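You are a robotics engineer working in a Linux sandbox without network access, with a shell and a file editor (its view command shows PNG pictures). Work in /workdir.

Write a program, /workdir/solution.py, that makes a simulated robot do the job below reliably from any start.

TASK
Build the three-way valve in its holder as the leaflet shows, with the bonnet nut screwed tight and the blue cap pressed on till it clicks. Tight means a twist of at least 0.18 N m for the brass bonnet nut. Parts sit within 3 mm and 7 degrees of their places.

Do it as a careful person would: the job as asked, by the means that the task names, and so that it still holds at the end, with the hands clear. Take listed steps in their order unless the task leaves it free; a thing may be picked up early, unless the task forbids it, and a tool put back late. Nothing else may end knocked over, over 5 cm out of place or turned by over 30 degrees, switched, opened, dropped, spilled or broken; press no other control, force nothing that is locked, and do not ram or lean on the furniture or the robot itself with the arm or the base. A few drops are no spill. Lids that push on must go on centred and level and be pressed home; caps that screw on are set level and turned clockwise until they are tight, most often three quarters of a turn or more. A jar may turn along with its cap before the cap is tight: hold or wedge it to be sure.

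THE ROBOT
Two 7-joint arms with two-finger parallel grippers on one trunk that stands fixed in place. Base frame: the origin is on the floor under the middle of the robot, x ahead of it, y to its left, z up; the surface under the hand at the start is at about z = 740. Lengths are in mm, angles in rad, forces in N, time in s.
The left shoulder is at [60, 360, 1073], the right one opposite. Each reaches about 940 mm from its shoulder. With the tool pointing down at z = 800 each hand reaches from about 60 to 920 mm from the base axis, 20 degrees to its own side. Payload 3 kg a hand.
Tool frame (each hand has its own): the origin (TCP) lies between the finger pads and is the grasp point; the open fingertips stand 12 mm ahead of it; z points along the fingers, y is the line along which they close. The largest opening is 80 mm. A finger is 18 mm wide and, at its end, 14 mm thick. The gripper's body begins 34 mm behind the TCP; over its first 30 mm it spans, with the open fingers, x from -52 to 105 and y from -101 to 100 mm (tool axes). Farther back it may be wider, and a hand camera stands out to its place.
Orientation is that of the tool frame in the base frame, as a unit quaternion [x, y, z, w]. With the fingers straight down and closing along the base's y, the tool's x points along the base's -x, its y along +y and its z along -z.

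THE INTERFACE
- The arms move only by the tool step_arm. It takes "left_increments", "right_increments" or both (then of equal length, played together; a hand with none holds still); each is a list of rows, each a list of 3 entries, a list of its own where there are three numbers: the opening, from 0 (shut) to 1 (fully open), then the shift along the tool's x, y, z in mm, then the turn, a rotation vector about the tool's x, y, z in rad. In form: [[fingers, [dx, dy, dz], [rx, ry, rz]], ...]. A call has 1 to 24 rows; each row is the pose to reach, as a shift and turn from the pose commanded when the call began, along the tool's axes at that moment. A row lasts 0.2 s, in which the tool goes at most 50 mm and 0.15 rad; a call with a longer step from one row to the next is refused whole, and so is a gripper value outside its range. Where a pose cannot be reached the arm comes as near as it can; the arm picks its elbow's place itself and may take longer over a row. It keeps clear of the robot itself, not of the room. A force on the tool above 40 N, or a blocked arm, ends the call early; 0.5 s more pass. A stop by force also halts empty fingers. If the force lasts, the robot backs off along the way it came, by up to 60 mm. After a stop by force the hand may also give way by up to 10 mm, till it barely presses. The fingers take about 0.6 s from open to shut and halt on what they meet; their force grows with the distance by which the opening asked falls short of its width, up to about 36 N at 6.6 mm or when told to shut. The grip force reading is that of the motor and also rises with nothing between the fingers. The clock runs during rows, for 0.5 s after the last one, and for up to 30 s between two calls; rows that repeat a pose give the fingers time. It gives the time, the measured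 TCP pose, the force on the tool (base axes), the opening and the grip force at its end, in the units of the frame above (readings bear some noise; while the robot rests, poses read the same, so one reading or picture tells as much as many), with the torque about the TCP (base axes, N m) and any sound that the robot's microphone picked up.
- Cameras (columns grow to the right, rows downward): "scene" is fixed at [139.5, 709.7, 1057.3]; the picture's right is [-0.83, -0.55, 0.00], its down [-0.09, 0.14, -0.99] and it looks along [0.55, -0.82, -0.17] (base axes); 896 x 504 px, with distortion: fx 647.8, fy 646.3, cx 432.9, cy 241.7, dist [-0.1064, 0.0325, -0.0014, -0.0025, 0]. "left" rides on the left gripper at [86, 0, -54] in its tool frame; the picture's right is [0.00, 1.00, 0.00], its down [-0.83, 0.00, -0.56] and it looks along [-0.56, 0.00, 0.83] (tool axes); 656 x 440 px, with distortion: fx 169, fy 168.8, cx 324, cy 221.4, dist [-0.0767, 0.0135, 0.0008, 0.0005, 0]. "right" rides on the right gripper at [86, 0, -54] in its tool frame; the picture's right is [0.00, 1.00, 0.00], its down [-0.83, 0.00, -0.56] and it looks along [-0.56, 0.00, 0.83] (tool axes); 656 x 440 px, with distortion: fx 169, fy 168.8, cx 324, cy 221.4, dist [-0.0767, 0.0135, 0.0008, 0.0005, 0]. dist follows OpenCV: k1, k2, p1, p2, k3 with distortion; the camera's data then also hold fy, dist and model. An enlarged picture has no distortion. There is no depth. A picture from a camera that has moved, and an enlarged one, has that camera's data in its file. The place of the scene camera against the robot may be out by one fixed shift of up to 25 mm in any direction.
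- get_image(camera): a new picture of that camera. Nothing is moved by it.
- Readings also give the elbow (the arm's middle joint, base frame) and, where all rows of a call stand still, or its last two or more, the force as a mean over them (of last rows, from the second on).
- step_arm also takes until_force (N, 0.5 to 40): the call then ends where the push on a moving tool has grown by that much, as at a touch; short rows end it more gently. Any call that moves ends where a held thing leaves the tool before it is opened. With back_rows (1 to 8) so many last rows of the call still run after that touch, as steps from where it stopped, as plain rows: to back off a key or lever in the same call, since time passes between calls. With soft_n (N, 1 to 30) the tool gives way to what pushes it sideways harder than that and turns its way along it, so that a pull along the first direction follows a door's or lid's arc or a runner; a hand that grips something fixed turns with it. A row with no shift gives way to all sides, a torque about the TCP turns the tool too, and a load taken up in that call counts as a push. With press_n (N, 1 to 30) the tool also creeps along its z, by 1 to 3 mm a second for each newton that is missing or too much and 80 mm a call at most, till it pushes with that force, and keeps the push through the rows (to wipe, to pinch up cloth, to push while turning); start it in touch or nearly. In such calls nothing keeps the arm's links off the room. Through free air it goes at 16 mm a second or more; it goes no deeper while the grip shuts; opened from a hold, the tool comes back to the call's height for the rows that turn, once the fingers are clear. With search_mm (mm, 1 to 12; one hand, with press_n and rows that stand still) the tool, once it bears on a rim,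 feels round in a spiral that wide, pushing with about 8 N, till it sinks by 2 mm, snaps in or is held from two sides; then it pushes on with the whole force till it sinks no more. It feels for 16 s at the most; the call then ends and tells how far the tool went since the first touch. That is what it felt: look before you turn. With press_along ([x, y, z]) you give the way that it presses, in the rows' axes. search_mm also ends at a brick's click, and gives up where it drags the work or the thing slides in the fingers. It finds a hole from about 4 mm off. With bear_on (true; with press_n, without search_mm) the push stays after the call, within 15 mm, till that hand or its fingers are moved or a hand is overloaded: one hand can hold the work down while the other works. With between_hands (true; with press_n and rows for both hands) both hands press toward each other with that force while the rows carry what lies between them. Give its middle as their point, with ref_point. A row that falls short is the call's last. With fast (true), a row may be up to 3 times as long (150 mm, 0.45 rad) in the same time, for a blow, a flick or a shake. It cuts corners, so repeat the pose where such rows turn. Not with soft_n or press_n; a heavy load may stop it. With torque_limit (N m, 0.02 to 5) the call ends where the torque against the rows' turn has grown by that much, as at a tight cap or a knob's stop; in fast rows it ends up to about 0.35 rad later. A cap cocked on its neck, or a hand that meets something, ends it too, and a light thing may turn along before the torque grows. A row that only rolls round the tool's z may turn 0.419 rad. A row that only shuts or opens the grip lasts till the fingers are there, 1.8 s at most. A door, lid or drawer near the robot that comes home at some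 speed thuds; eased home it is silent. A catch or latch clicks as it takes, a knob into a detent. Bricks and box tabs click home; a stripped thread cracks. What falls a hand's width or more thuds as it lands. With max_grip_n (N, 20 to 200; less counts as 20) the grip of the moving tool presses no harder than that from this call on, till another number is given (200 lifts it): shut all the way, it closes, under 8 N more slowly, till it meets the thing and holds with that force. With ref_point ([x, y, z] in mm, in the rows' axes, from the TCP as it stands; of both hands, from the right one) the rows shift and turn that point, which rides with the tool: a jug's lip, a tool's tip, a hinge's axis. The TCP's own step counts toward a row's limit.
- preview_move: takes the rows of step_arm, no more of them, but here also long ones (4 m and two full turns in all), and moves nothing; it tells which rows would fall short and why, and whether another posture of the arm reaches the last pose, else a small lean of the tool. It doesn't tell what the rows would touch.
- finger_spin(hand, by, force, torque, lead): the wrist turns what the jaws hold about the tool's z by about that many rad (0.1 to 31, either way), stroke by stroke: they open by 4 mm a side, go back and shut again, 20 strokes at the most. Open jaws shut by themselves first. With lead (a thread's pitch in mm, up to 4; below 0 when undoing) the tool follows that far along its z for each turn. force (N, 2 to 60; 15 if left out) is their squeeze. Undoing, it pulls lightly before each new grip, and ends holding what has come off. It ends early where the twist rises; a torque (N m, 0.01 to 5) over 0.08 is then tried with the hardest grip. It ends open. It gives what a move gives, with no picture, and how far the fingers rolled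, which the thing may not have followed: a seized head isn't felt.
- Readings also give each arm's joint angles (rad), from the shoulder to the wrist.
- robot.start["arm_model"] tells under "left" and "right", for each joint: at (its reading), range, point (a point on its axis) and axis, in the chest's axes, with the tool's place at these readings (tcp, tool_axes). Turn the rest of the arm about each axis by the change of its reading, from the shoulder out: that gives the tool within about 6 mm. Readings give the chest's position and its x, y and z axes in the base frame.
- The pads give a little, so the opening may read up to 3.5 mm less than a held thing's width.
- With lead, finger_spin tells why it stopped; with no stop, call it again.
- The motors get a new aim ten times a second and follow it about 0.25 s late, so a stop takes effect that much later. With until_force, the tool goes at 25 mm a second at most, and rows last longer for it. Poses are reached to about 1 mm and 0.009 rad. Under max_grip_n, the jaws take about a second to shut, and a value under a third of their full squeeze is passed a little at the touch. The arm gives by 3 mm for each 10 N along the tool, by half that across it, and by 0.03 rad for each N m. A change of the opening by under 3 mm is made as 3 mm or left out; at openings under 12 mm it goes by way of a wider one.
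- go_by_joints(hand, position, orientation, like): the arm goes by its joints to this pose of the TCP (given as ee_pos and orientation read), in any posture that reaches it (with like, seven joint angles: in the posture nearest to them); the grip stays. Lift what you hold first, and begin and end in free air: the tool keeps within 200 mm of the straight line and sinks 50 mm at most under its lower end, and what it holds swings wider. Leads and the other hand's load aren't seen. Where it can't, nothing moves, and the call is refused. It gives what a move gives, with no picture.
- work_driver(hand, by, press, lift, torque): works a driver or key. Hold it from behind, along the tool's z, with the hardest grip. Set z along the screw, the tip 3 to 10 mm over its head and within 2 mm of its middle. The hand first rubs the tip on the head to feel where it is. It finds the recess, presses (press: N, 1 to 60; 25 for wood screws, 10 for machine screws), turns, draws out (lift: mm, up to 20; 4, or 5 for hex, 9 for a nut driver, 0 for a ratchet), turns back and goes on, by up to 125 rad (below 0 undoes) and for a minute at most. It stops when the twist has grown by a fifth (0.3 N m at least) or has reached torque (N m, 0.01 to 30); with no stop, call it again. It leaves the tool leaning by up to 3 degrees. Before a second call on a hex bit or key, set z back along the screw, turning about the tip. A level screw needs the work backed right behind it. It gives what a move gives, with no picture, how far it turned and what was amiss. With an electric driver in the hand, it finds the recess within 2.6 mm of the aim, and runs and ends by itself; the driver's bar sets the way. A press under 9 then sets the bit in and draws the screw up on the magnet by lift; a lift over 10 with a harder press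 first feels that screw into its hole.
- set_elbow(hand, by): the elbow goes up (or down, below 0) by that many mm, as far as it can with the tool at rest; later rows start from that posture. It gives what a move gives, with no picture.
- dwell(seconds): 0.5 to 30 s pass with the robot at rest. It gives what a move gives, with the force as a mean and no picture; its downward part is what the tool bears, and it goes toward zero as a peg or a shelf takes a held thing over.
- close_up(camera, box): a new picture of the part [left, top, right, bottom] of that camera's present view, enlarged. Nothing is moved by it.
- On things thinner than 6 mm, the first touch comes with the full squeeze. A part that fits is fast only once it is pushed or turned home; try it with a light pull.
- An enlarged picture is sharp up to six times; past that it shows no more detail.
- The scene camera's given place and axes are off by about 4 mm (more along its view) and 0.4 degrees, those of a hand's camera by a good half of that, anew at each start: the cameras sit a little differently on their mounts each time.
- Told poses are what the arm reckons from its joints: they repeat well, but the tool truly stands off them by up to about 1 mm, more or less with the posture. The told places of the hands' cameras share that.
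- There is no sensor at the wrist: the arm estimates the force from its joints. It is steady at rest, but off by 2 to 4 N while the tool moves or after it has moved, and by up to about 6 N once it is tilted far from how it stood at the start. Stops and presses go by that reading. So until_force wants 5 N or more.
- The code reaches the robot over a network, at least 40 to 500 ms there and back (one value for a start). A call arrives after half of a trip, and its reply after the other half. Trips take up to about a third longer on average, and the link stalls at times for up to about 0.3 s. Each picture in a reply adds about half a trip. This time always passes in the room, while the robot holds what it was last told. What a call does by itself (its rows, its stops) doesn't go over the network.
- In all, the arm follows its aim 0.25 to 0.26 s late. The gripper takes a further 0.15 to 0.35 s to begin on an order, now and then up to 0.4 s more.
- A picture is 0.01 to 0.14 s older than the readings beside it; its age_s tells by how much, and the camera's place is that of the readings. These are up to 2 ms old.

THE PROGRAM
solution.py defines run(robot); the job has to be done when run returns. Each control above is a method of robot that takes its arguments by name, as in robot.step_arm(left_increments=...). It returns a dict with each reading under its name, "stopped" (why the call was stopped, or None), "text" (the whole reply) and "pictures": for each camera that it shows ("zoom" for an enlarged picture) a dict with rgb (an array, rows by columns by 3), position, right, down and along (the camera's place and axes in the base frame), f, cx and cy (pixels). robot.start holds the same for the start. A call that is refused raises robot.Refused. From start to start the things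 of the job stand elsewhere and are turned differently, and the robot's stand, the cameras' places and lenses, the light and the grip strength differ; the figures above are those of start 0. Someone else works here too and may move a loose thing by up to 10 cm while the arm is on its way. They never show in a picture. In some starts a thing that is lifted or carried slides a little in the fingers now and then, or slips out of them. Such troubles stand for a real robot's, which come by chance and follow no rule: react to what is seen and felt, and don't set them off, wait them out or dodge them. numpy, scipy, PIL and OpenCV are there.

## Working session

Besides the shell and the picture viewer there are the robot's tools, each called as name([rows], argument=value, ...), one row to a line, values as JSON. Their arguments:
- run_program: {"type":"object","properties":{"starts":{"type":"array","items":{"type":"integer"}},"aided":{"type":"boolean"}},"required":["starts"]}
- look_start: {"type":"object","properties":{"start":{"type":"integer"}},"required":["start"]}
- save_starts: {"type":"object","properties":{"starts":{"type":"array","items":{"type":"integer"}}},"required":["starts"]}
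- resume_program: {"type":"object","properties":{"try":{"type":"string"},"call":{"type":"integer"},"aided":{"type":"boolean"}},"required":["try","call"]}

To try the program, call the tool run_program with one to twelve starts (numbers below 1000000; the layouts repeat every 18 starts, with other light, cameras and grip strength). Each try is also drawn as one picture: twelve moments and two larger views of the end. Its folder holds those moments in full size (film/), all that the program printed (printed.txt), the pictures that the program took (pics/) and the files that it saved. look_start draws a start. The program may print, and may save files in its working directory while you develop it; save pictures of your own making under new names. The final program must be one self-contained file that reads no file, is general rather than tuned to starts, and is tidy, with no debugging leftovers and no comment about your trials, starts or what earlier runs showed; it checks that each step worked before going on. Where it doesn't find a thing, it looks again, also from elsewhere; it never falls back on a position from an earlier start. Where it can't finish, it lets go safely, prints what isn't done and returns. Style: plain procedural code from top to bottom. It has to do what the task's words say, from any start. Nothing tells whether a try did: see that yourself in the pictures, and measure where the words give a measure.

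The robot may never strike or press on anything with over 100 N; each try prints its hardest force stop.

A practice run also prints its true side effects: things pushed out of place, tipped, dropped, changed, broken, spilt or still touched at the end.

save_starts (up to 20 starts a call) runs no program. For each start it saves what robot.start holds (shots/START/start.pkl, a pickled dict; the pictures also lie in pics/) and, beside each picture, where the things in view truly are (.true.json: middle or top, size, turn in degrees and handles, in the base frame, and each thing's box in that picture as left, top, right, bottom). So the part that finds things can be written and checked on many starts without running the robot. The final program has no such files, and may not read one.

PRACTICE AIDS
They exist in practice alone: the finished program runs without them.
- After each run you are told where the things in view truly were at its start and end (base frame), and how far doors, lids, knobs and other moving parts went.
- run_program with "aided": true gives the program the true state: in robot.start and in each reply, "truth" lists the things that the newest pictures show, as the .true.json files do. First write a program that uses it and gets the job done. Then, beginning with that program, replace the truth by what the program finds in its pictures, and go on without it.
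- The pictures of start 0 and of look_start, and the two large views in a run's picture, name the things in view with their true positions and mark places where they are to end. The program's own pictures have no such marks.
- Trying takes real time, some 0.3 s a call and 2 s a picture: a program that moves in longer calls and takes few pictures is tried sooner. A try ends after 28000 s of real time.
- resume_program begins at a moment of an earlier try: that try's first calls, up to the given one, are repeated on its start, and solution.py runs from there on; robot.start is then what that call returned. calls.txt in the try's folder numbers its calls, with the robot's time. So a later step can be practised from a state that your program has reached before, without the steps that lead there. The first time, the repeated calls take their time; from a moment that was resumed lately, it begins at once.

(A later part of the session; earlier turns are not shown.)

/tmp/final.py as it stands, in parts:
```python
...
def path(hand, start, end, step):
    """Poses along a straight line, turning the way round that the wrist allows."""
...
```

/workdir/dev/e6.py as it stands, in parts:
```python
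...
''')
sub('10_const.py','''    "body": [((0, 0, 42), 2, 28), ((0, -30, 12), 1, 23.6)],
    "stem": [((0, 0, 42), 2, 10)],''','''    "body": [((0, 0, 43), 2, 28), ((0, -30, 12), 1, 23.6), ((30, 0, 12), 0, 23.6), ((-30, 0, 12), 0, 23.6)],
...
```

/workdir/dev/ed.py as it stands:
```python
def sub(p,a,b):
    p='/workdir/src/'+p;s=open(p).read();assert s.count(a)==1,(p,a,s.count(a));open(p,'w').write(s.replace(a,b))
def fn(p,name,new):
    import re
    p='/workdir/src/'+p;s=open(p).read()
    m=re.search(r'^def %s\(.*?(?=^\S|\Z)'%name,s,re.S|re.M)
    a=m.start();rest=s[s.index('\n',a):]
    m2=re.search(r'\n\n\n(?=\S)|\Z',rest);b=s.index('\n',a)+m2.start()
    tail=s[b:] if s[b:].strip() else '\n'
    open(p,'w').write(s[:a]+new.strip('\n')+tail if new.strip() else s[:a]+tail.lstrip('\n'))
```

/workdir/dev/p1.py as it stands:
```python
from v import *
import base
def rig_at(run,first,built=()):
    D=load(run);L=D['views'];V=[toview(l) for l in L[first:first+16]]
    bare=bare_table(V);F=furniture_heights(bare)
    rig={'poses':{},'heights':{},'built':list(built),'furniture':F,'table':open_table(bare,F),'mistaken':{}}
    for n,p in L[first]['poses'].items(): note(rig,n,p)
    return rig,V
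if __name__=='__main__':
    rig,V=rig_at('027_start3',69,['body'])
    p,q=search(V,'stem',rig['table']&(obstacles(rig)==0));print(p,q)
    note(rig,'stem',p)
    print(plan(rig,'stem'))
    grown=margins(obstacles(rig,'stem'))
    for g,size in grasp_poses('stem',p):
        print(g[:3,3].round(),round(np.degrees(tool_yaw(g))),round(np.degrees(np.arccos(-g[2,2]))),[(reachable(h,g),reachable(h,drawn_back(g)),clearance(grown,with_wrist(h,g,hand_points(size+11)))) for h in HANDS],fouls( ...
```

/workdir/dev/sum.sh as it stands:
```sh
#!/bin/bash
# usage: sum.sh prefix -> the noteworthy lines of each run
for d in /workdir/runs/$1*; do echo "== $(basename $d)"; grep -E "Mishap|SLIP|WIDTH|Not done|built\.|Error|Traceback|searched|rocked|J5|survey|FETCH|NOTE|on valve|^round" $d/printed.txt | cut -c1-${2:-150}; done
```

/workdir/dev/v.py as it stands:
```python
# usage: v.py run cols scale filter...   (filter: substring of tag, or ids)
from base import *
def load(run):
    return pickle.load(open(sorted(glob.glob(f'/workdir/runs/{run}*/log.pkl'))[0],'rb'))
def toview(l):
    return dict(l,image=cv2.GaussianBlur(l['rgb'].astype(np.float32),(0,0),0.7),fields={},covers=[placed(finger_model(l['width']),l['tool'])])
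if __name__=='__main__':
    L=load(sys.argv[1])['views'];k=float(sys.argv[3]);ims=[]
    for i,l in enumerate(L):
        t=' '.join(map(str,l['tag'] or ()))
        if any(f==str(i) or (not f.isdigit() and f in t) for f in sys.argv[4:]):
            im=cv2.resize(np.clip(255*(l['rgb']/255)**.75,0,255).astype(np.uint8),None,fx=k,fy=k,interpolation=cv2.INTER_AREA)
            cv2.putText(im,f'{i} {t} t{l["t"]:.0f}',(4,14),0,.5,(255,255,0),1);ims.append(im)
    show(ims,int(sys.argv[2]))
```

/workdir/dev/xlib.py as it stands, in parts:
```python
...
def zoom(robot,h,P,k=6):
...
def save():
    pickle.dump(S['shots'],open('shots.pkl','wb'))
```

View /workdir/runs/039_start105/film.png

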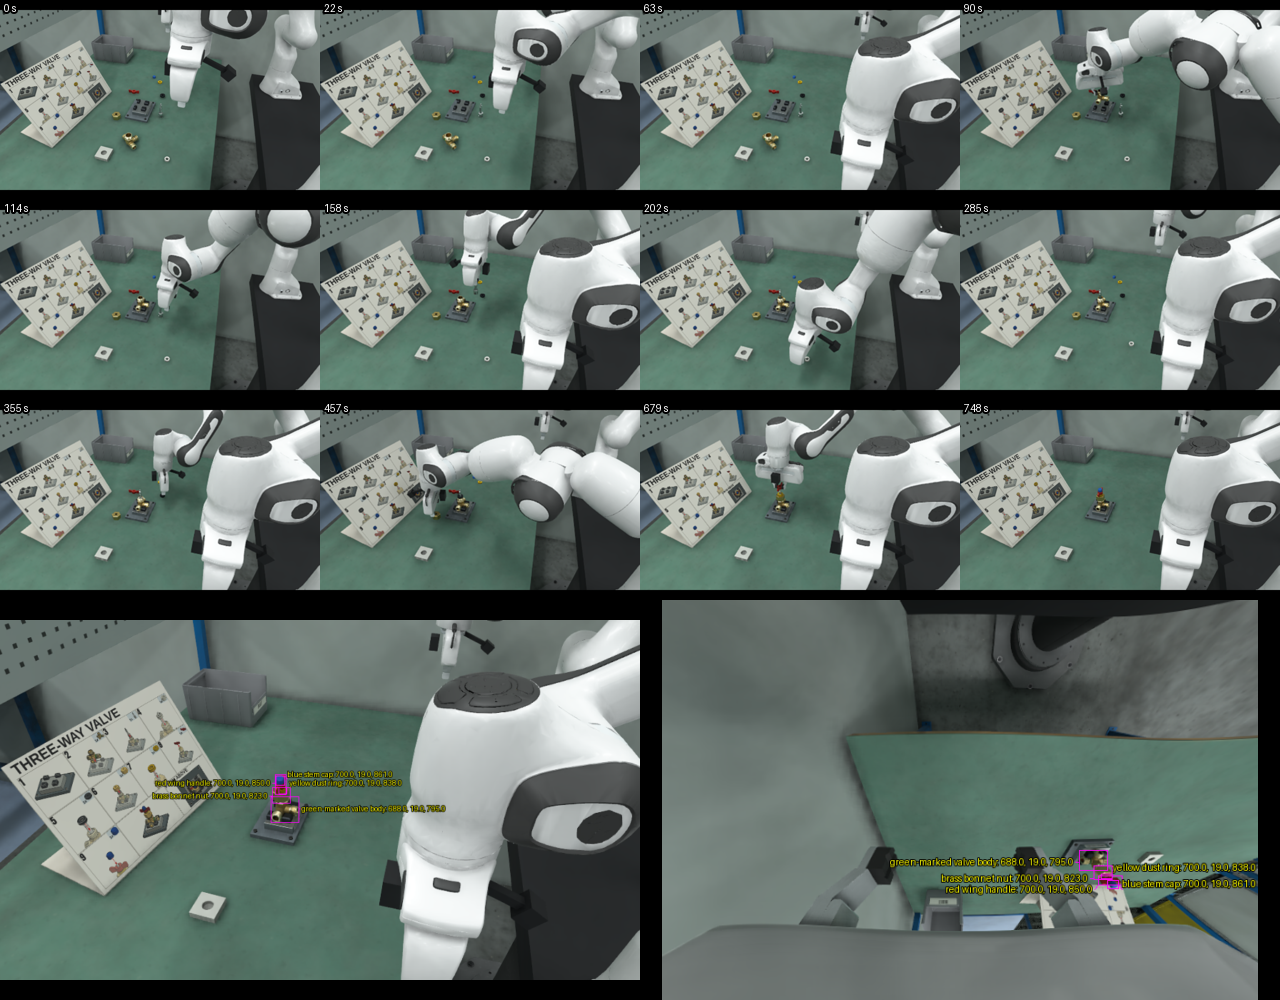

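```bash
cd /workdir; ls runs/039_start105/film | head -20; ls runs/039_start105/pics | tail -4; cat dev/mc2.py | head -60
```

```text
00_0s.png
01_22s.png
02_63s.png
03_90s.png
04_114s.png
05_158s.png
06_202s.png
07_285s.png
08_355s.png
09_457s.png
10_679s.png
11_748s.png
389_zoom.json
389_zoom.png
391_zoom.json
391_zoom.png
from p1 import *
import time
rng=np.random.default_rng(int(sys.argv[1]))
runs=['031_start36','031_start37','031_start38','031_start39','031_start40','030_start30']
R=[load(r)['rig'] for r in runs]
for k in range(int(sys.argv[2])):
    D=R[rng.integers(len(R))]
    name=ORDER[rng.integers(1,8)]
    built=list(ORDER[:ORDER.index(name)])
    rig={'poses':{},'heights':{},'built':built,'furniture':D['furniture'],'table':D['table'],'mistaken':{}}
    for n in ['holder','stand']+built: note(rig,n,D['poses'][n])
    H=rig['poses']['holder'];ob=obstacles(rig)
    tumbles=UPRIGHT*3+TUMBLES[name];tumble=tumbles[rng.integers(len(tumbles))]
    level=PLATE*(rng.random()<.5)
    for _ in range(3000):
        xy=rng.uniform(-1,1,2)*[100,80]
        if level and (abs(xy[0])>69 or abs(xy[1])>51): continue
        ps=rest_poses(name,tumble,carry(H,[*xy,level]));p=ps[rng.integers(len(ps))]
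        pts=carry(p,OUTLINES[name])
        model=placed(built_model(rig),H)
        if inside(model,pts,0.3).any(): continue
        if not level and (not inside(model,pts,-8).any() or abs(xy[0])<70 and abs(xy[1])<52): continue
        if ob[cells_under(middle(name,p))]>level+4: continue
        break
    else: continue
    note(rig,name,p);t0=time.time();g=plan(rig,name)
    print(name,tumble,'level',level,xy.round(),'->',None if g is None else (g['hand'],'tilt %.0f'%np.degrees(np.arcsin(g['grasp'][2,0])),'off',g['held'][:3,3].round(1),'open',g['opening'],serves(rig,name,g)),'%.1fs'%(time.time()-t0),flush=True)
```

```bash
cd /workdir; ls; ls runs | head -8; ls runs/001*/pics | head -30; ls *.png dev/*.png 2>/dev/null | head -20
```

```text
__pycache__
dev
pics
runs
shots
solution.py
src
src_v1
start0
002_start0
003_start0
004_start0
005_start0
005_start1
005_start2
005_start3
005_start4ls: cannot access 'runs/001*/pics': No such file or directory
```

```bash
cd /workdir; ls pics | head; ls runs/002_start0 runs/002_start0/pics runs/003_start0/pics | head -70; cat runs/002_start0/solution.py | head -40
```

```text
runs/002_start0:
calls.txt
film
film.png
pics
printed.txt
solution.py

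runs/002_start0/pics:
000_left.json
000_left.png
000_right.json
000_right.png
000_scene.json
000_scene.png
001_zoom.json
001_zoom.png
002_zoom.json
002_zoom.png
003_zoom.json
003_zoom.png
004_zoom.json
004_zoom.png
005_zoom.json
005_zoom.png
006_zoom.json
006_zoom.png
007_zoom.json
007_zoom.png
008_zoom.json
008_zoom.png
009_zoom.json
009_zoom.png
010_zoom.json
010_zoom.png

runs/003_start0/pics:
000_left.json
000_left.png
000_right.json
000_right.png
000_scene.json
000_scene.png
003_right.json
003_right.png
004_zoom.json
004_zoom.png
005_zoom.json
005_zoom.png
006_zoom.json
006_zoom.png
007_zoom.json
007_zoom.png
010_right.json
010_right.png
012_right.json
012_right.png
import numpy as np
from PIL import Image
def run(robot):
    print(robot.start.keys())
    print(robot.start['text'])
    print(robot.start.get('truth'))
    print(robot.start['arm_model'])
    for i,b in enumerate([[130,140,420,350],[140,165,280,245],[260,160,400,240],[150,215,290,295],[270,205,410,285],[160,270,300,350],[270,245,410,325],[380,270,520,360],[410,335,520,415],[240,295,340,415]]):
        r=robot.close_up(camera='scene',box=b)
        print(r['text'])
        z=r['pictures']['zoom']
        print({k:v for k,v in z.items() if k!='rgb'}, z['rgb'].shape)
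```

```bash
cd /workdir; python3 - <<'E'
from PIL import Image
import glob
fs=sorted(glob.glob('runs/003_start0/pics/*zoom.png'))
print(fs)
ims=[Image.open(f) for f in fs[:4]]
w,h=ims[0].size
M=Image.new('RGB',(2*w,2*h))
for i,im in enumerate(ims): M.paste(im,(i%2*w,i//2*h))
M.save('/tmp/a.png')
E
```

```text
['runs/003_start0/pics/004_zoom.png', 'runs/003_start0/pics/005_zoom.png', 'runs/003_start0/pics/006_zoom.png', 'runs/003_start0/pics/007_zoom.png']
```

View /tmp/a.png

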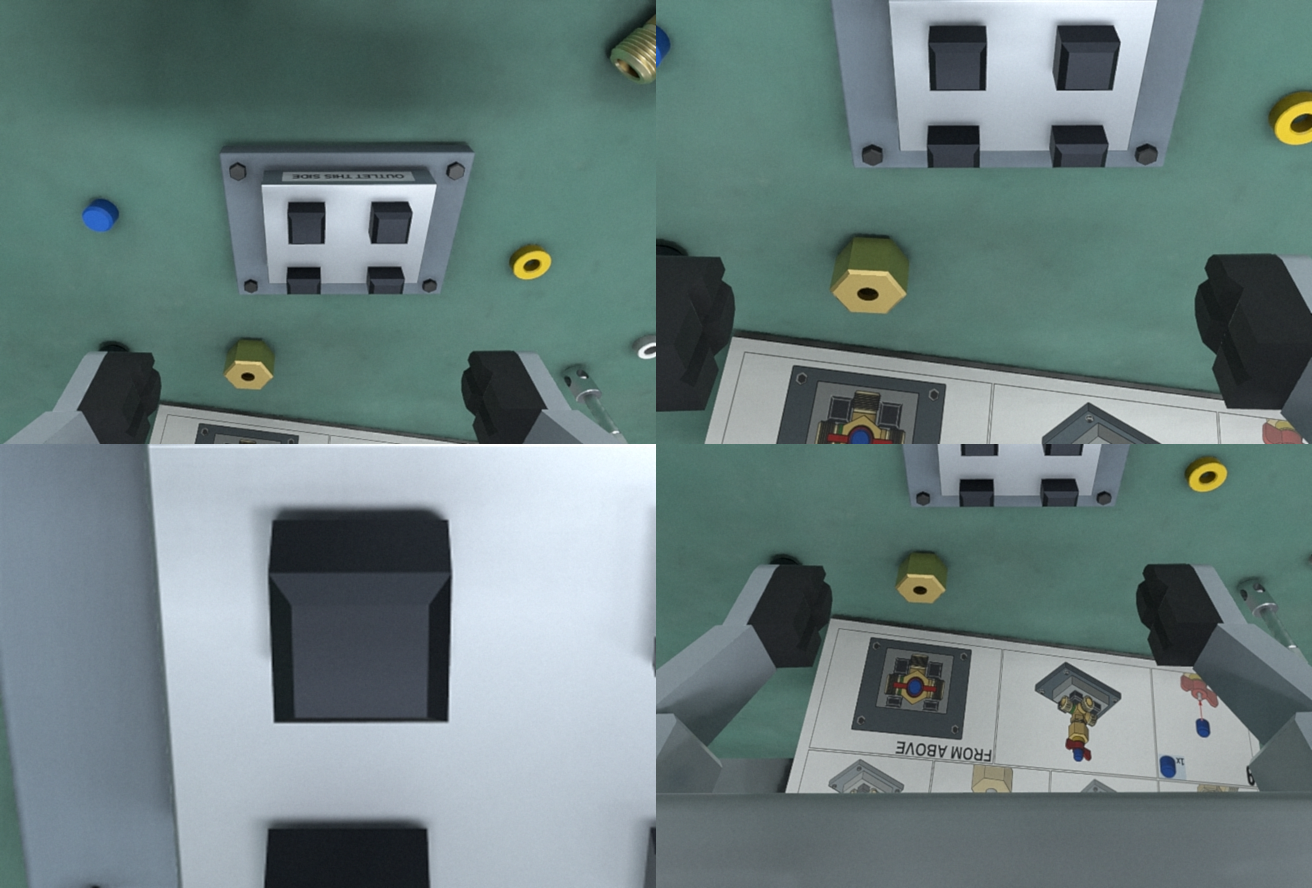

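View /workdir/runs/002_start0/pics/001_zoom.png

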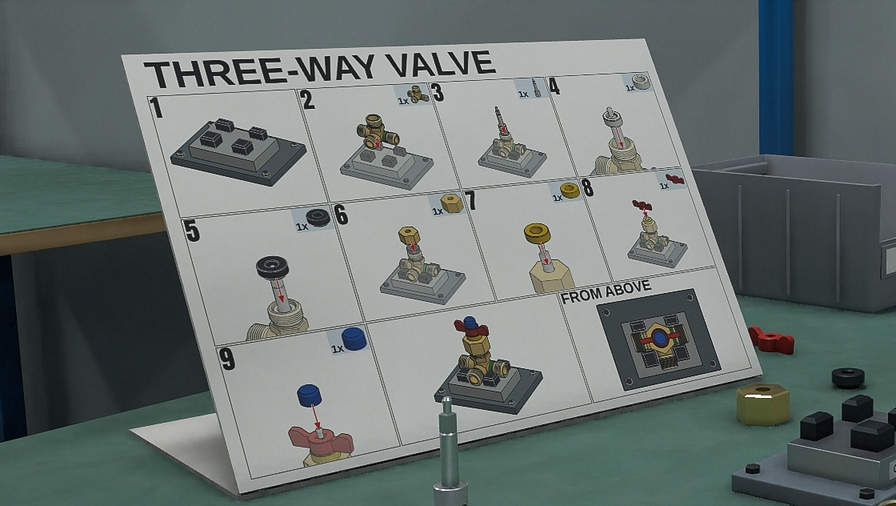

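```bash
cd /workdir; sed -i 's/"dust"/"dust ring"/g' src/*.py; python3 - <<'E'
import sys;sys.path.insert(0,'dev')
from ed import *
sub('10_const.py','''SEATS = {"body": 30.8, "stem": 47.6, "packing": 71.3, "gland": 79, "nut": 72.8, "dust ring": 95, "handle": 103, "cap": 115.6}''','''SEATS = {"body": 30.8, "stem": 47.6, "packing": 71.3, "gland": 79, "nut": 72.8, "dust ring": 95,
         "handle": 103, "cap": 115.6}''')
E
python3 dev/final.py /tmp/final.py; dev/mk.sh
```

```text
1742 lines 81333 chars
```

run_program(starts=[106,107,108,109,110,111])

```text
start 106: the program ran to its end; ended at 609 s after 273 calls; force stops 0; side effects: none; picture: runs/040_start106/film.png
truly, at the start (base frame, mm): green-marked valve body middle [751.0, -192.0, 765.0], turned 103.0 degrees; steel valve stem middle [634.0, 228.0, 778.0], turned 117.0 degrees; white packing ring middle [785.0, 49.0, 744.0], turned -151.0 degrees; black steel gland middle [553.0, -58.0, 746.0], turned -62.0 degrees; yellow dust ring middle [798.0, -385.0, 744.0], turned 18.0 degrees; red wing handle middle [872.0, -155.0, 748.0], turned 115.0 degrees; brass bonnet nut middle [630.0, -150.0, 751.0], turned 147.0 degrees; blue stem cap middle [743.0, 85.0, 746.0], turned 100.0 degrees; plug stand middle [750.0, 250.0, 747.0], turned -90.0 degrees
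truly, at the end (base frame, mm): green-marked valve body middle [689.0, -29.0, 795.0], turned -90.0 degrees; steel valve stem middle [701.0, -29.0, 824.0], turned -91.0 degrees; white packing ring middle [701.0, -29.0, 814.0], turned -152.0 degrees; black steel gland middle [701.0, -30.0, 824.0], turned -52.0 degrees; yellow dust ring middle [701.0, -29.0, 838.0], turned 19.0 degrees; red wing handle middle [701.0, -29.0, 850.0], turned -91.0 degrees; brass bonnet nut middle [701.0, -29.0, 823.0], turned 123.0 degrees; blue stem cap middle [701.0, -29.0, 861.0], turned 100.0 degrees
                                                                                                                                                                                                                                                                                                                                                                                                                                                                                                                                                                                                                                                                                                                                                                                                                                                                                                                                                                                                                                                                                                                                                                                                                                                                                                                                                                                                                                                                                                                                                                                                                                                                                                                                                                                                                                                                               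                                                                                                                                                                                                                                                                                                                                                                                                                                                                                                                                                                                                                                                                                                                   =

start 107: the program ran to its end; ended at 650 s after 336 calls; force stops 0; side effects: none; picture: runs/040_start107/film.png
truly, at the start (base frame, mm): green-marked valve body middle [736.0, -192.0, 765.0], turned 180.0 degrees; steel valve stem middle [750.0, -32.0, 778.0], turned 6.0 degrees; white packing ring middle [642.0, 165.0, 744.0], turned -142.0 degrees; black steel gland middle [633.0, 270.0, 746.0], turned 26.0 degrees; yellow dust ring middle [816.0, -137.0, 744.0], turned -37.0 degrees; red wing handle middle [837.0, -332.0, 748.0], turned 61.0 degrees; brass bonnet nut middle [697.0, 131.0, 751.0], turned 136.0 degrees; blue stem cap middle [696.0, -303.0, 746.0], turned -154.0 degrees; plug stand middle [700.0, 200.0, 747.0], turned -90.0 degrees
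truly, at the end (base frame, mm): green-marked valve body middle [639.0, -80.0, 795.0], turned -90.0 degrees; steel valve stem middle [651.0, -80.0, 824.0], turned -91.0 degrees; white packing ring middle [651.0, -80.0, 814.0], turned -142.0 degrees; black steel gland middle [651.0, -80.0, 824.0], turned 34.0 degrees; yellow dust ring middle [651.0, -79.0, 838.0], turned -56.0 degrees; red wing handle middle [651.0, -80.0, 850.0], turned 91.0 degrees; brass bonnet nut middle [651.0, -80.0, 823.0], turned -143.0 degrees; blue stem cap middle [651.0, -80.0, 861.0], turned -68.0 degrees
                                                                                                                                                                                                                                                                                                                                                                                                                                                                                                                                                                                                                                                                                                                                                                                                                                                                                                                                                                                                                                                                                                                                                                                                                                                                                                                                                                                                                                                                                                                                                                                                                                                                                                                                                                                                                                                                               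                                                                                                                                                                                                                                                                                                                                                                                                                                                                                                                                                                                                                                                                                                                   =

start 108: the program ran to its end; ended at 626 s after 291 calls; force stops 0; side effects: none; picture: runs/040_start108/film.png
truly, at the start (base frame, mm): green-marked valve body middle [534.0, 86.0, 765.0], turned 141.0 degrees; steel valve stem middle [804.0, 126.0, 778.0], turned -88.0 degrees; white packing ring middle [766.0, 170.0, 744.0], turned 7.0 degrees; black steel gland middle [775.0, -259.0, 746.0], turned -145.0 degrees; yellow dust ring middle [680.0, 48.0, 744.0], turned -59.0 degrees; red wing handle middle [896.0, -324.0, 748.0], turned 165.0 degrees; brass bonnet nut middle [778.0, -149.0, 751.0], turned 55.0 degrees; blue stem cap middle [641.0, -229.0, 746.0], turned 50.0 degrees; plug stand middle [700.0, 200.0, 747.0], turned -90.0 degrees
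truly, at the end (base frame, mm): green-marked valve body middle [638.0, -80.0, 795.0], turned -91.0 degrees; steel valve stem middle [650.0, -80.0, 824.0], turned -90.0 degrees; white packing ring middle [650.0, -79.0, 814.0], turned 23.0 degrees; black steel gland middle [650.0, -79.0, 824.0], turned -156.0 degrees; yellow dust ring middle [650.0, -79.0, 838.0], turned -59.0 degrees; red wing handle middle [650.0, -80.0, 850.0], turned -90.0 degrees; brass bonnet nut middle [650.0, -80.0, 823.0], turned 31.0 degrees; blue stem cap middle [650.0, -80.0, 861.0], turned 100.0 degrees
                                                                                                                                                                                                                                                                                                                                                                                                                                                                                                                                                                                                                                                                                                                                                                                                                                                                                                                                                                                                                                                                                                                                                                                                                                                                                                                                                                                                                                                                                                                                                                                                                                                                                                                                                                                                                                                                                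                                                                                                                                                                                                                                                                                                                                                                                                                                                                                                                                                                                                                                                                                                                  =

start 109: the program ran to its end; ended at 602 s after 286 calls; force stops 0; side effects: none; picture: runs/040_start109/film.png
truly, at the start (base frame, mm): green-marked valve body middle [621.0, 152.0, 765.0], turned -5.0 degrees; steel valve stem middle [773.0, 116.0, 778.0], turned -98.0 degrees; white packing ring middle [519.0, 194.0, 744.0], turned -170.0 degrees; black steel gland middle [814.0, -18.0, 746.0], turned 107.0 degrees; yellow dust ring middle [630.0, -131.0, 744.0], turned -107.0 degrees; red wing handle middle [725.0, -264.0, 748.0], turned -78.0 degrees; brass bonnet nut middle [623.0, -57.0, 751.0], turned -157.0 degrees; blue stem cap middle [730.0, 143.0, 746.0], turned 143.0 degrees; plug stand middle [750.0, 300.0, 747.0], turned -90.0 degrees
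truly, at the end (base frame, mm): green-marked valve body middle [688.0, 20.0, 795.0], turned -89.0 degrees; steel valve stem middle [700.0, 20.0, 824.0], turned -90.0 degrees; white packing ring middle [700.0, 20.0, 814.0], turned -179.0 degrees; black steel gland middle [700.0, 20.0, 824.0], turned 107.0 degrees; yellow dust ring middle [700.0, 19.0, 838.0], turned -96.0 degrees; red wing handle middle [700.0, 20.0, 850.0], turned 90.0 degrees; brass bonnet nut middle [700.0, 20.0, 823.0], turned -175.0 degrees; blue stem cap middle [700.0, 20.0, 861.0], turned 54.0 degrees
                                                                                                                                                                                                                                                                                                                                                                                                                                                                                                                                                                                                                                                                                                                                                                                                                                                                                                                                                                                                                                                                                                                                                                                                                                                                                                                                                                                                                                                                                                                                                                                                                                                                                                                                                                                                                                                                                       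                                                                                                                                                                                                                                                                                                                                                                                                                                                                                                                                                                                                                                                                                                           =

start 110: the program ran to its end; ended at 543 s after 241 calls; force stops 0; side effects: none; picture: runs/040_start110/film.png
truly, at the start (base frame, mm): green-marked valve body middle [447.0, 78.0, 765.0], turned -9.0 degrees; steel valve stem middle [656.0, 248.0, 778.0], turned -96.0 degrees; white packing ring middle [713.0, 95.0, 744.0], turned 50.0 degrees; black steel gland middle [744.0, 239.0, 746.0], turned 11.0 degrees; yellow dust ring middle [642.0, -104.0, 744.0], turned -165.0 degrees; red wing handle middle [521.0, -218.0, 748.0], turned -68.0 degrees; brass bonnet nut middle [329.0, -198.0, 751.0], turned -16.0 degrees; blue stem cap middle [405.0, -384.0, 746.0], turned -116.0 degrees; plug stand middle [600.0, 200.0, 747.0], turned -90.0 degrees; leaflet middle [924.0, -56.0, 873.0], turned -96.0 degrees
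truly, at the end (base frame, mm): green-marked valve body middle [538.0, -81.0, 795.0], turned -91.0 degrees; steel valve stem middle [550.0, -81.0, 824.0], turned -91.0 degrees; white packing ring middle [550.0, -81.0, 814.0], turned 40.0 degrees; black steel gland middle [550.0, -81.0, 824.0], turned 19.0 degrees; yellow dust ring middle [550.0, -81.0, 838.0], turned -156.0 degrees; red wing handle middle [550.0, -81.0, 850.0], turned 91.0 degrees; brass bonnet nut middle [550.0, -81.0, 823.0], turned -54.0 degrees; blue stem cap middle [550.0, -81.0, 861.0], turned -27.0 degrees; plug stand middle [600.0, 200.0, 747.0], turned -90.0 degrees
                                                                                                                                                                                                                                                                                                                                                                                                                                                                                                                                                                                                                                                                                                                                                                                                                                                                                                                                                                                                                                                                                                                                                                                                                                                                                                                                                                                                                                                                                                                                                                                                                                                                                                                                                                                                                  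                                                                                                                                                                                                                                                                                                                                                                                                                                                                                                                                                                                                                                                                                                                                                                                =

start 111: the program ran to its end; ended at 706 s after 348 calls; force stops 0; side effects: none; picture: runs/040_start111/film.png
truly, at the start (base frame, mm): green-marked valve body middle [530.0, -2.0, 765.0], turned -105.0 degrees; steel valve stem middle [799.0, 53.0, 778.0], turned 4.0 degrees; white packing ring middle [774.0, -1.0, 744.0], turned 164.0 degrees; black steel gland middle [612.0, 2.0, 746.0], turned 172.0 degrees; yellow dust ring middle [597.0, -355.0, 744.0], turned -137.0 degrees; red wing handle middle [730.0, -62.0, 748.0], turned -16.0 degrees; brass bonnet nut middle [826.0, -74.0, 751.0], turned -110.0 degrees; blue stem cap middle [819.0, -226.0, 746.0], turned -53.0 degrees; plug stand middle [700.0, 150.0, 747.0], turned -90.0 degrees; leaflet middle [972.0, -218.0, 873.0], turned -91.0 degrees
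truly, at the end (base frame, mm): green-marked valve body middle [638.0, -130.0, 795.0], turned -90.0 degrees; steel valve stem middle [650.0, -130.0, 824.0], turned -91.0 degrees; white packing ring middle [650.0, -130.0, 814.0], turned 153.0 degrees; black steel gland middle [650.0, -130.0, 824.0], turned 169.0 degrees; yellow dust ring middle [650.0, -130.0, 838.0], turned -136.0 degrees; red wing handle middle [650.0, -130.0, 850.0], turned -90.0 degrees; brass bonnet nut middle [650.0, -130.0, 823.0], turned -143.0 degrees; blue stem cap middle [650.0, -130.0, 861.0], turned 27.0 degrees
                                                                                                                                                                                                                                                                                                                                                                                                                                                                                                                                                                                                                                                                                                                                                                                                                                                                                                                                                                                                                                                                                                                                                                                                                                                                                                                                                                                                                                                                                                                                                                                                                                                                                                                                                                                                                                                                      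                                                                                                                                                                                                                                                                                                                                                                                                                                                                                                                                                                                                                                                                                                                            =
```

```bash
cd /workdir; dev/sum.sh 040 140 | grep -v -E "J5|on valve|FETCH"
```

```text
== 040_start106
  searched1 nut short 0.2 off [-0.2  0.2]
The valve is built.
== 040_start107
survey nut [698.  132.8 762. ] yaw 153.4 lean 180.0 0.7
  SLIP nut after 3.3 s moved [  -9. -110.  157.]
Mishap: the nut has slipped out of the hand.
round nut False 0
  searched1 nut short 0.2 off [-0.1  0.4]
The valve is built.
== 040_start108
survey packing [766.6 170.  740.1] yaw -0.0 lean 0.0 0.67
  searched1 nut short 0.8 off [-0.3  0.2]
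The valve is built.
== 040_start109
  searched1 nut short 0.2 off [0.3 0.8]
  searched1 handle short 0.2 off [-0.4  1.1]
The valve is built.
== 040_start110
The valve is built.
== 040_start111
Mishap: the body can't be seen or got at where it was thought to be.
round body False 0
survey stem [699.8  49.2 740. ] yaw 22.0 lean 0.0 0.66
  searched1 nut short 0.4 off [0.1 0.6]
The valve is built.
```

run_program(starts=[112,113,114,115,116,117])

```text
start 112: the program ran to its end; ended at 755 s after 360 calls; force stops 0; side effects: none; picture: runs/041_start112/film.png
truly, at the start (base frame, mm): green-marked valve body middle [783.0, 343.0, 765.0], turned -173.0 degrees; steel valve stem middle [793.0, 106.0, 778.0], turned 41.0 degrees; white packing ring middle [823.0, -19.0, 744.0], turned 151.0 degrees; black steel gland middle [810.0, -106.0, 746.0], turned 97.0 degrees; yellow dust ring middle [806.0, -226.0, 744.0], turned 146.0 degrees; red wing handle middle [586.0, -261.0, 748.0], turned -96.0 degrees; brass bonnet nut middle [565.0, -91.0, 751.0], turned -17.0 degrees; blue stem cap middle [722.0, -182.0, 746.0], turned 91.0 degrees; plug stand middle [700.0, 300.0, 747.0], turned -90.0 degrees
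truly, at the end (base frame, mm): green-marked valve body middle [638.0, 20.0, 795.0], turned -90.0 degrees; steel valve stem middle [650.0, 20.0, 824.0], turned -90.0 degrees; black steel gland middle [650.0, 20.0, 824.0], turned 112.0 degrees; yellow dust ring middle [650.0, 20.0, 838.0], turned 137.0 degrees; red wing handle middle [649.0, 20.0, 850.0], turned -89.0 degrees; brass bonnet nut middle [650.0, 20.0, 823.0], turned -54.0 degrees; blue stem cap middle [650.0, 20.0, 861.0], turned 158.0 degrees; plug stand middle [700.0, 300.0, 747.0], turned -90.0 degrees
                                                                                                                                                                                                                                                                                                                                                                                                                                                                                                                                                                                                                                                                                                                                                                                                                                                                                                                                                                                                                                                                                                                                                                                                                                                                                                                                                                                                                                                                                                                                                                                                                                                                                                                                                                                                                                                                                              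                                                                                                                                                                                                                                                                                                                                                                                                                                                                                                                                                                                                                                                                                                    =

start 113: the program ran to its end; ended at 794 s after 399 calls; force stops 0; side effects: none; picture: runs/041_start113/film.png
truly, at the start (base frame, mm): green-marked valve body middle [796.0, 10.0, 765.0], turned 34.0 degrees; steel valve stem middle [680.0, 226.0, 778.0], turned 135.0 degrees; white packing ring middle [657.0, -13.0, 744.0], turned 141.0 degrees; black steel gland middle [533.0, -116.0, 746.0], turned -24.0 degrees; yellow dust ring middle [722.0, -268.0, 744.0], turned 97.0 degrees; red wing handle middle [623.0, -299.0, 748.0], turned 73.0 degrees; brass bonnet nut middle [749.0, -135.0, 751.0], turned -179.0 degrees; blue stem cap middle [596.0, -473.0, 746.0], turned -102.0 degrees; plug stand middle [700.0, 150.0, 747.0], turned -90.0 degrees
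truly, at the end (base frame, mm): green-marked valve body middle [638.0, -131.0, 795.0], turned -91.0 degrees; steel valve stem middle [650.0, -131.0, 824.0], turned -91.0 degrees; white packing ring middle [650.0, -131.0, 814.0], turned 133.0 degrees; black steel gland middle [650.0, -131.0, 824.0], turned -47.0 degrees; yellow dust ring middle [650.0, -131.0, 838.0], turned 113.0 degrees; red wing handle middle [650.0, -131.0, 850.0], turned 89.0 degrees; brass bonnet nut middle [650.0, -131.0, 823.0], turned 32.0 degrees; blue stem cap middle [650.0, -131.0, 861.0], turned -22.0 degrees
                                                                                                                                                                                                                                                                                                                                                                                                                                                                                                                                                                                                                                                                                                                                                                                                                                                                                                                                                                                                                                                                                                                                                                                                                                                                                                                                                                                                                                                                                                                                                                                                                                                                                                                                                                                                                                                                         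                                                                                                                                                                                                                                                                                                                                                                                                                                                                                                                                                                                                                                                                                                                         =

start 114: the program ran to its end; ended at 641 s after 274 calls; force stops 0; side effects: none; picture: runs/041_start114/film.png
truly, at the start (base frame, mm): green-marked valve body middle [414.0, 184.0, 765.0], turned -85.0 degrees; steel valve stem middle [679.0, 116.0, 778.0], turned -101.0 degrees; white packing ring middle [766.0, 139.0, 744.0], turned -162.0 degrees; black steel gland middle [557.0, 315.0, 746.0], turned 131.0 degrees; yellow dust ring middle [471.0, 29.0, 744.0], turned -68.0 degrees; red wing handle middle [666.0, -154.0, 748.0], turned 74.0 degrees; brass bonnet nut middle [589.0, -214.0, 751.0], turned 93.0 degrees; blue stem cap middle [596.0, -270.0, 746.0], turned 108.0 degrees; plug stand middle [600.0, 200.0, 747.0], turned -90.0 degrees; leaflet middle [900.0, -203.0, 873.0], turned -106.0 degrees
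truly, at the end (base frame, mm): green-marked valve body middle [538.0, -81.0, 795.0], turned -91.0 degrees; steel valve stem middle [550.0, -82.0, 824.0], turned -91.0 degrees; white packing ring middle [550.0, -81.0, 814.0], turned -173.0 degrees; black steel gland middle [550.0, -82.0, 824.0], turned 140.0 degrees; yellow dust ring middle [550.0, -82.0, 838.0], turned -58.0 degrees; red wing handle middle [549.0, -82.0, 850.0], turned 90.0 degrees; brass bonnet nut middle [550.0, -81.0, 823.0], turned 62.0 degrees; blue stem cap middle [550.0, -82.0, 861.0], turned -170.0 degrees; plug stand middle [600.0, 200.0, 747.0], turned -90.0 degrees
                                                                                                                                                                                                                                                                                                                                                                                                                                                                                                                                                                                                                                                                                                                                                                                                                                                                                                                                                                                                                                                                                                                                                                                                                                                                                                                                                                                                                                                                                                                                                                                                                                                                                                                                                                                                                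                                                                                                                                                                                                                                                                                                                                                                                                                                                                                                                                                                                                                                                                                                                                                                                  =

start 115: the program ran to its end; ended at 601 s after 251 calls; force stops 0; side effects: none; picture: runs/041_start115/film.png
truly, at the start (base frame, mm): green-marked valve body middle [734.0, 22.0, 765.0], turned -56.0 degrees; steel valve stem middle [652.0, 269.0, 778.0], turned -172.0 degrees; white packing ring middle [723.0, 251.0, 744.0], turned -74.0 degrees; black steel gland middle [554.0, 186.0, 746.0], turned 164.0 degrees; yellow dust ring middle [523.0, -40.0, 744.0], turned -149.0 degrees; red wing handle middle [796.0, -114.0, 748.0], turned -47.0 degrees; brass bonnet nut middle [486.0, 77.0, 751.0], turned -39.0 degrees; blue stem cap middle [687.0, -78.0, 746.0], turned 168.0 degrees; plug stand middle [650.0, 350.0, 747.0], turned -90.0 degrees
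truly, at the end (base frame, mm): green-marked valve body middle [588.0, 69.0, 795.0], turned -91.0 degrees; steel valve stem middle [600.0, 69.0, 824.0], turned -91.0 degrees; white packing ring middle [600.0, 69.0, 814.0], turned -61.0 degrees; black steel gland middle [600.0, 69.0, 824.0], turned 162.0 degrees; yellow dust ring middle [600.0, 69.0, 838.0], turned -149.0 degrees; red wing handle middle [600.0, 69.0, 850.0], turned -89.0 degrees; brass bonnet nut middle [600.0, 69.0, 823.0], turned -55.0 degrees; blue stem cap middle [600.0, 69.0, 861.0], turned -122.0 degrees; plug stand middle [650.0, 350.0, 747.0], turned -90.0 degrees
                                                                                                                                                                                                                                                                                                                                                                                                                                                                                                                                                                                                                                                                                                                                                                                                                                                                                                                                                                                                                                                                                                                                                                                                                                                                                                                                                                                                                                                                                                                                                                                                                                                                                                                                                                                                                      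                                                                                                                                                                                                                                                                                                                                                                                                                                                                                                                                                                                                                                                                                                                                                                            =

start 116: the program ran to its end; ended at 582 s after 259 calls; force stops 0; side effects: none; picture: runs/041_start116/film.png
truly, at the start (base frame, mm): green-marked valve body middle [701.0, -42.0, 765.0], turned 106.0 degrees; steel valve stem middle [396.0, 21.0, 778.0], turned 78.0 degrees; white packing ring middle [654.0, 60.0, 744.0], turned -171.0 degrees; black steel gland middle [541.0, -156.0, 746.0], turned 150.0 degrees; yellow dust ring middle [752.0, 92.0, 744.0], turned -85.0 degrees; red wing handle middle [742.0, -206.0, 748.0], turned 8.0 degrees; brass bonnet nut middle [640.0, -187.0, 751.0], turned 25.0 degrees; blue stem cap middle [445.0, -104.0, 746.0], turned -19.0 degrees; plug stand middle [600.0, 250.0, 747.0], turned -90.0 degrees
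truly, at the end (base frame, mm): green-marked valve body middle [538.0, -31.0, 795.0], turned -91.0 degrees; steel valve stem middle [550.0, -31.0, 824.0], turned -91.0 degrees; white packing ring middle [550.0, -31.0, 814.0], turned 178.0 degrees; black steel gland middle [550.0, -31.0, 824.0], turned 137.0 degrees; yellow dust ring middle [550.0, -32.0, 838.0], turned -96.0 degrees; red wing handle middle [550.0, -31.0, 850.0], turned 90.0 degrees; brass bonnet nut middle [550.0, -31.0, 823.0], turned 1.0 degrees; blue stem cap middle [550.0, -31.0, 861.0], turned 41.0 degrees; plug stand middle [600.0, 250.0, 747.0], turned -90.0 degrees
                                                                                                                                                                                                                                                                                                                                                                                                                                                                                                                                                                                                                                                                                                                                                                                                                                                                                                                                                                                                                                                                                                                                                                                                                                                                                                                                                                                                                                                                                                                                                                                                                                                                                                                                                                                                                    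                                                                                                                                                                                                                                                                                                                                                                                                                                                                                                                                                                                                                                                                                                                                                                              =

start 117: the program ran to its end; ended at 693 s after 310 calls; force stops 0; side effects: none; picture: runs/041_start117/film.png
truly, at the start (base frame, mm): green-marked valve body middle [467.0, -130.0, 765.0], turned -27.0 degrees; steel valve stem middle [840.0, 94.0, 778.0], turned 49.0 degrees; white packing ring middle [783.0, -37.0, 744.0], turned 90.0 degrees; black steel gland middle [819.0, -111.0, 746.0], turned 8.0 degrees; yellow dust ring middle [581.0, -214.0, 744.0], turned 59.0 degrees; red wing handle middle [678.0, -235.0, 748.0], turned -125.0 degrees; brass bonnet nut middle [739.0, 75.0, 751.0], turned 42.0 degrees; blue stem cap middle [835.0, -237.0, 746.0], turned -44.0 degrees; plug stand middle [700.0, 200.0, 747.0], turned -90.0 degrees
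truly, at the end (base frame, mm): green-marked valve body middle [638.0, -81.0, 795.0], turned -91.0 degrees; steel valve stem middle [650.0, -81.0, 824.0], turned -91.0 degrees; white packing ring middle [650.0, -81.0, 814.0], turned 79.0 degrees; black steel gland middle [650.0, -80.0, 824.0], turned 26.0 degrees; yellow dust ring middle [650.0, -80.0, 838.0], turned 71.0 degrees; red wing handle middle [650.0, -81.0, 850.0], turned -89.0 degrees; brass bonnet nut middle [650.0, -81.0, 823.0], turned 4.0 degrees; blue stem cap middle [650.0, -81.0, 861.0], turned 46.0 degrees
                                                                                                                                                                                                                                                                                                                                                                                                                                                                                                                                                                                                                                                                                                                                                                                                                                                                                                                                                                                                                                                                                                                                                                                                                                                                                                                                                                                                                                                                                                                                                                                                                                                                                                                                                                                                                                                                                     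                                                                                                                                                                                                                                                                                                                                                                                                                                                                                                                                                                                                                                                                                                             =
```

```bash
cd /workdir; dev/sum.sh 041 140 | grep -v -E "J5|on valve|FETCH"; grep -E "packing" runs/041_start112/printed.txt | cut -c1-170; cd dev; export OMP_NUM_THREADS=1; python3 v.py 041_start112 2 0.7 "packing after"
```

```text
== 041_start112
survey stem [ 726.5 -627.7  749.6] yaw 47.7 lean 90.1 0.68
Mishap: the stem can't be seen or got at where it was thought to be.
round stem False 0
Mishap: the gland can't be seen or got at where it was thought to be.
round gland [ 51.8 -40.6  25.2] yaw -93.1 lean 90.1 0.2
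  searched1 handle short 0.5 off [-0.6  0.6]
The valve is built.
== 041_start113
survey packing [654.5 -14.8 739.9] yaw -0.0 lean 0.0 0.66
  SLIP gland after 1.6 s moved [ 2.  2. 29.]
Mishap: the gland has slipped out of the hand.
round gland [ -48.4 -121.4    0.5] yaw 90.1 lean 0.0 0.63
  SLIP gland after 3.3 s moved [-13.  27.  33.]
Mishap: the gland has slipped out of the hand.
round gland False 0
  SLIP nut after 2.5 s moved [-40.  37.  99.]
Mishap: the nut has slipped out of the hand.
round nut False 0
The valve is built.
== 041_start114
survey packing [ 760.1 -375.9  749.6] yaw -128.7 lean 89.9 0.68
Mishap: the packing can't be seen or got at where it was thought to be.
The valve is built.
== 041_start115
  searched1 nut short 4.0 off [0.4 0.2]
  searched2 nut short 0.3 off [1.5 0.7]
The valve is built.
== 041_start116
  searched1 nut short 0.2 off [-0.5 -0.2]
The valve is built.
== 041_start117
The valve is built.
t79 packing right FETCH tilt 25 yaw 30 table [822.8 -18.8 740.1] yaw -0.0 lean 0.0 0.95
  held packing [ 3.4  0.  15.2] same [ 3.4 -0.1 15.2] 0.86 slid [ 3.6  0.  16.7] [ 0.1 10.7  0. ] 0.42
  put down packing tool [ 637. -152.  755.] yaw 30 tilt 26 part [ 640.1 -150.   740.1] yaw -0.0 lean 1.0
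    packing (0, 90) [722.73 327.25] [717.1 315.3 749.6] 0.59
t328 packing right direct tilt 0 yaw 20 table [ 640.8 -150.7  740. ] yaw -0.0 lean 0.0 0.72
  held packing [ 0.3 -0.  15.2] same [-0.  -0.1 15.2] 0.76 slid [ 0.5 -0.1 14.8] [-0.  -0.4  0. ] 0.85
  lowered packing short -0.5 off [0.1 0.4]
  on valve packing [-0.1  0.1 -0.5] yaw -0.0 lean 0.0 [0.73]
```

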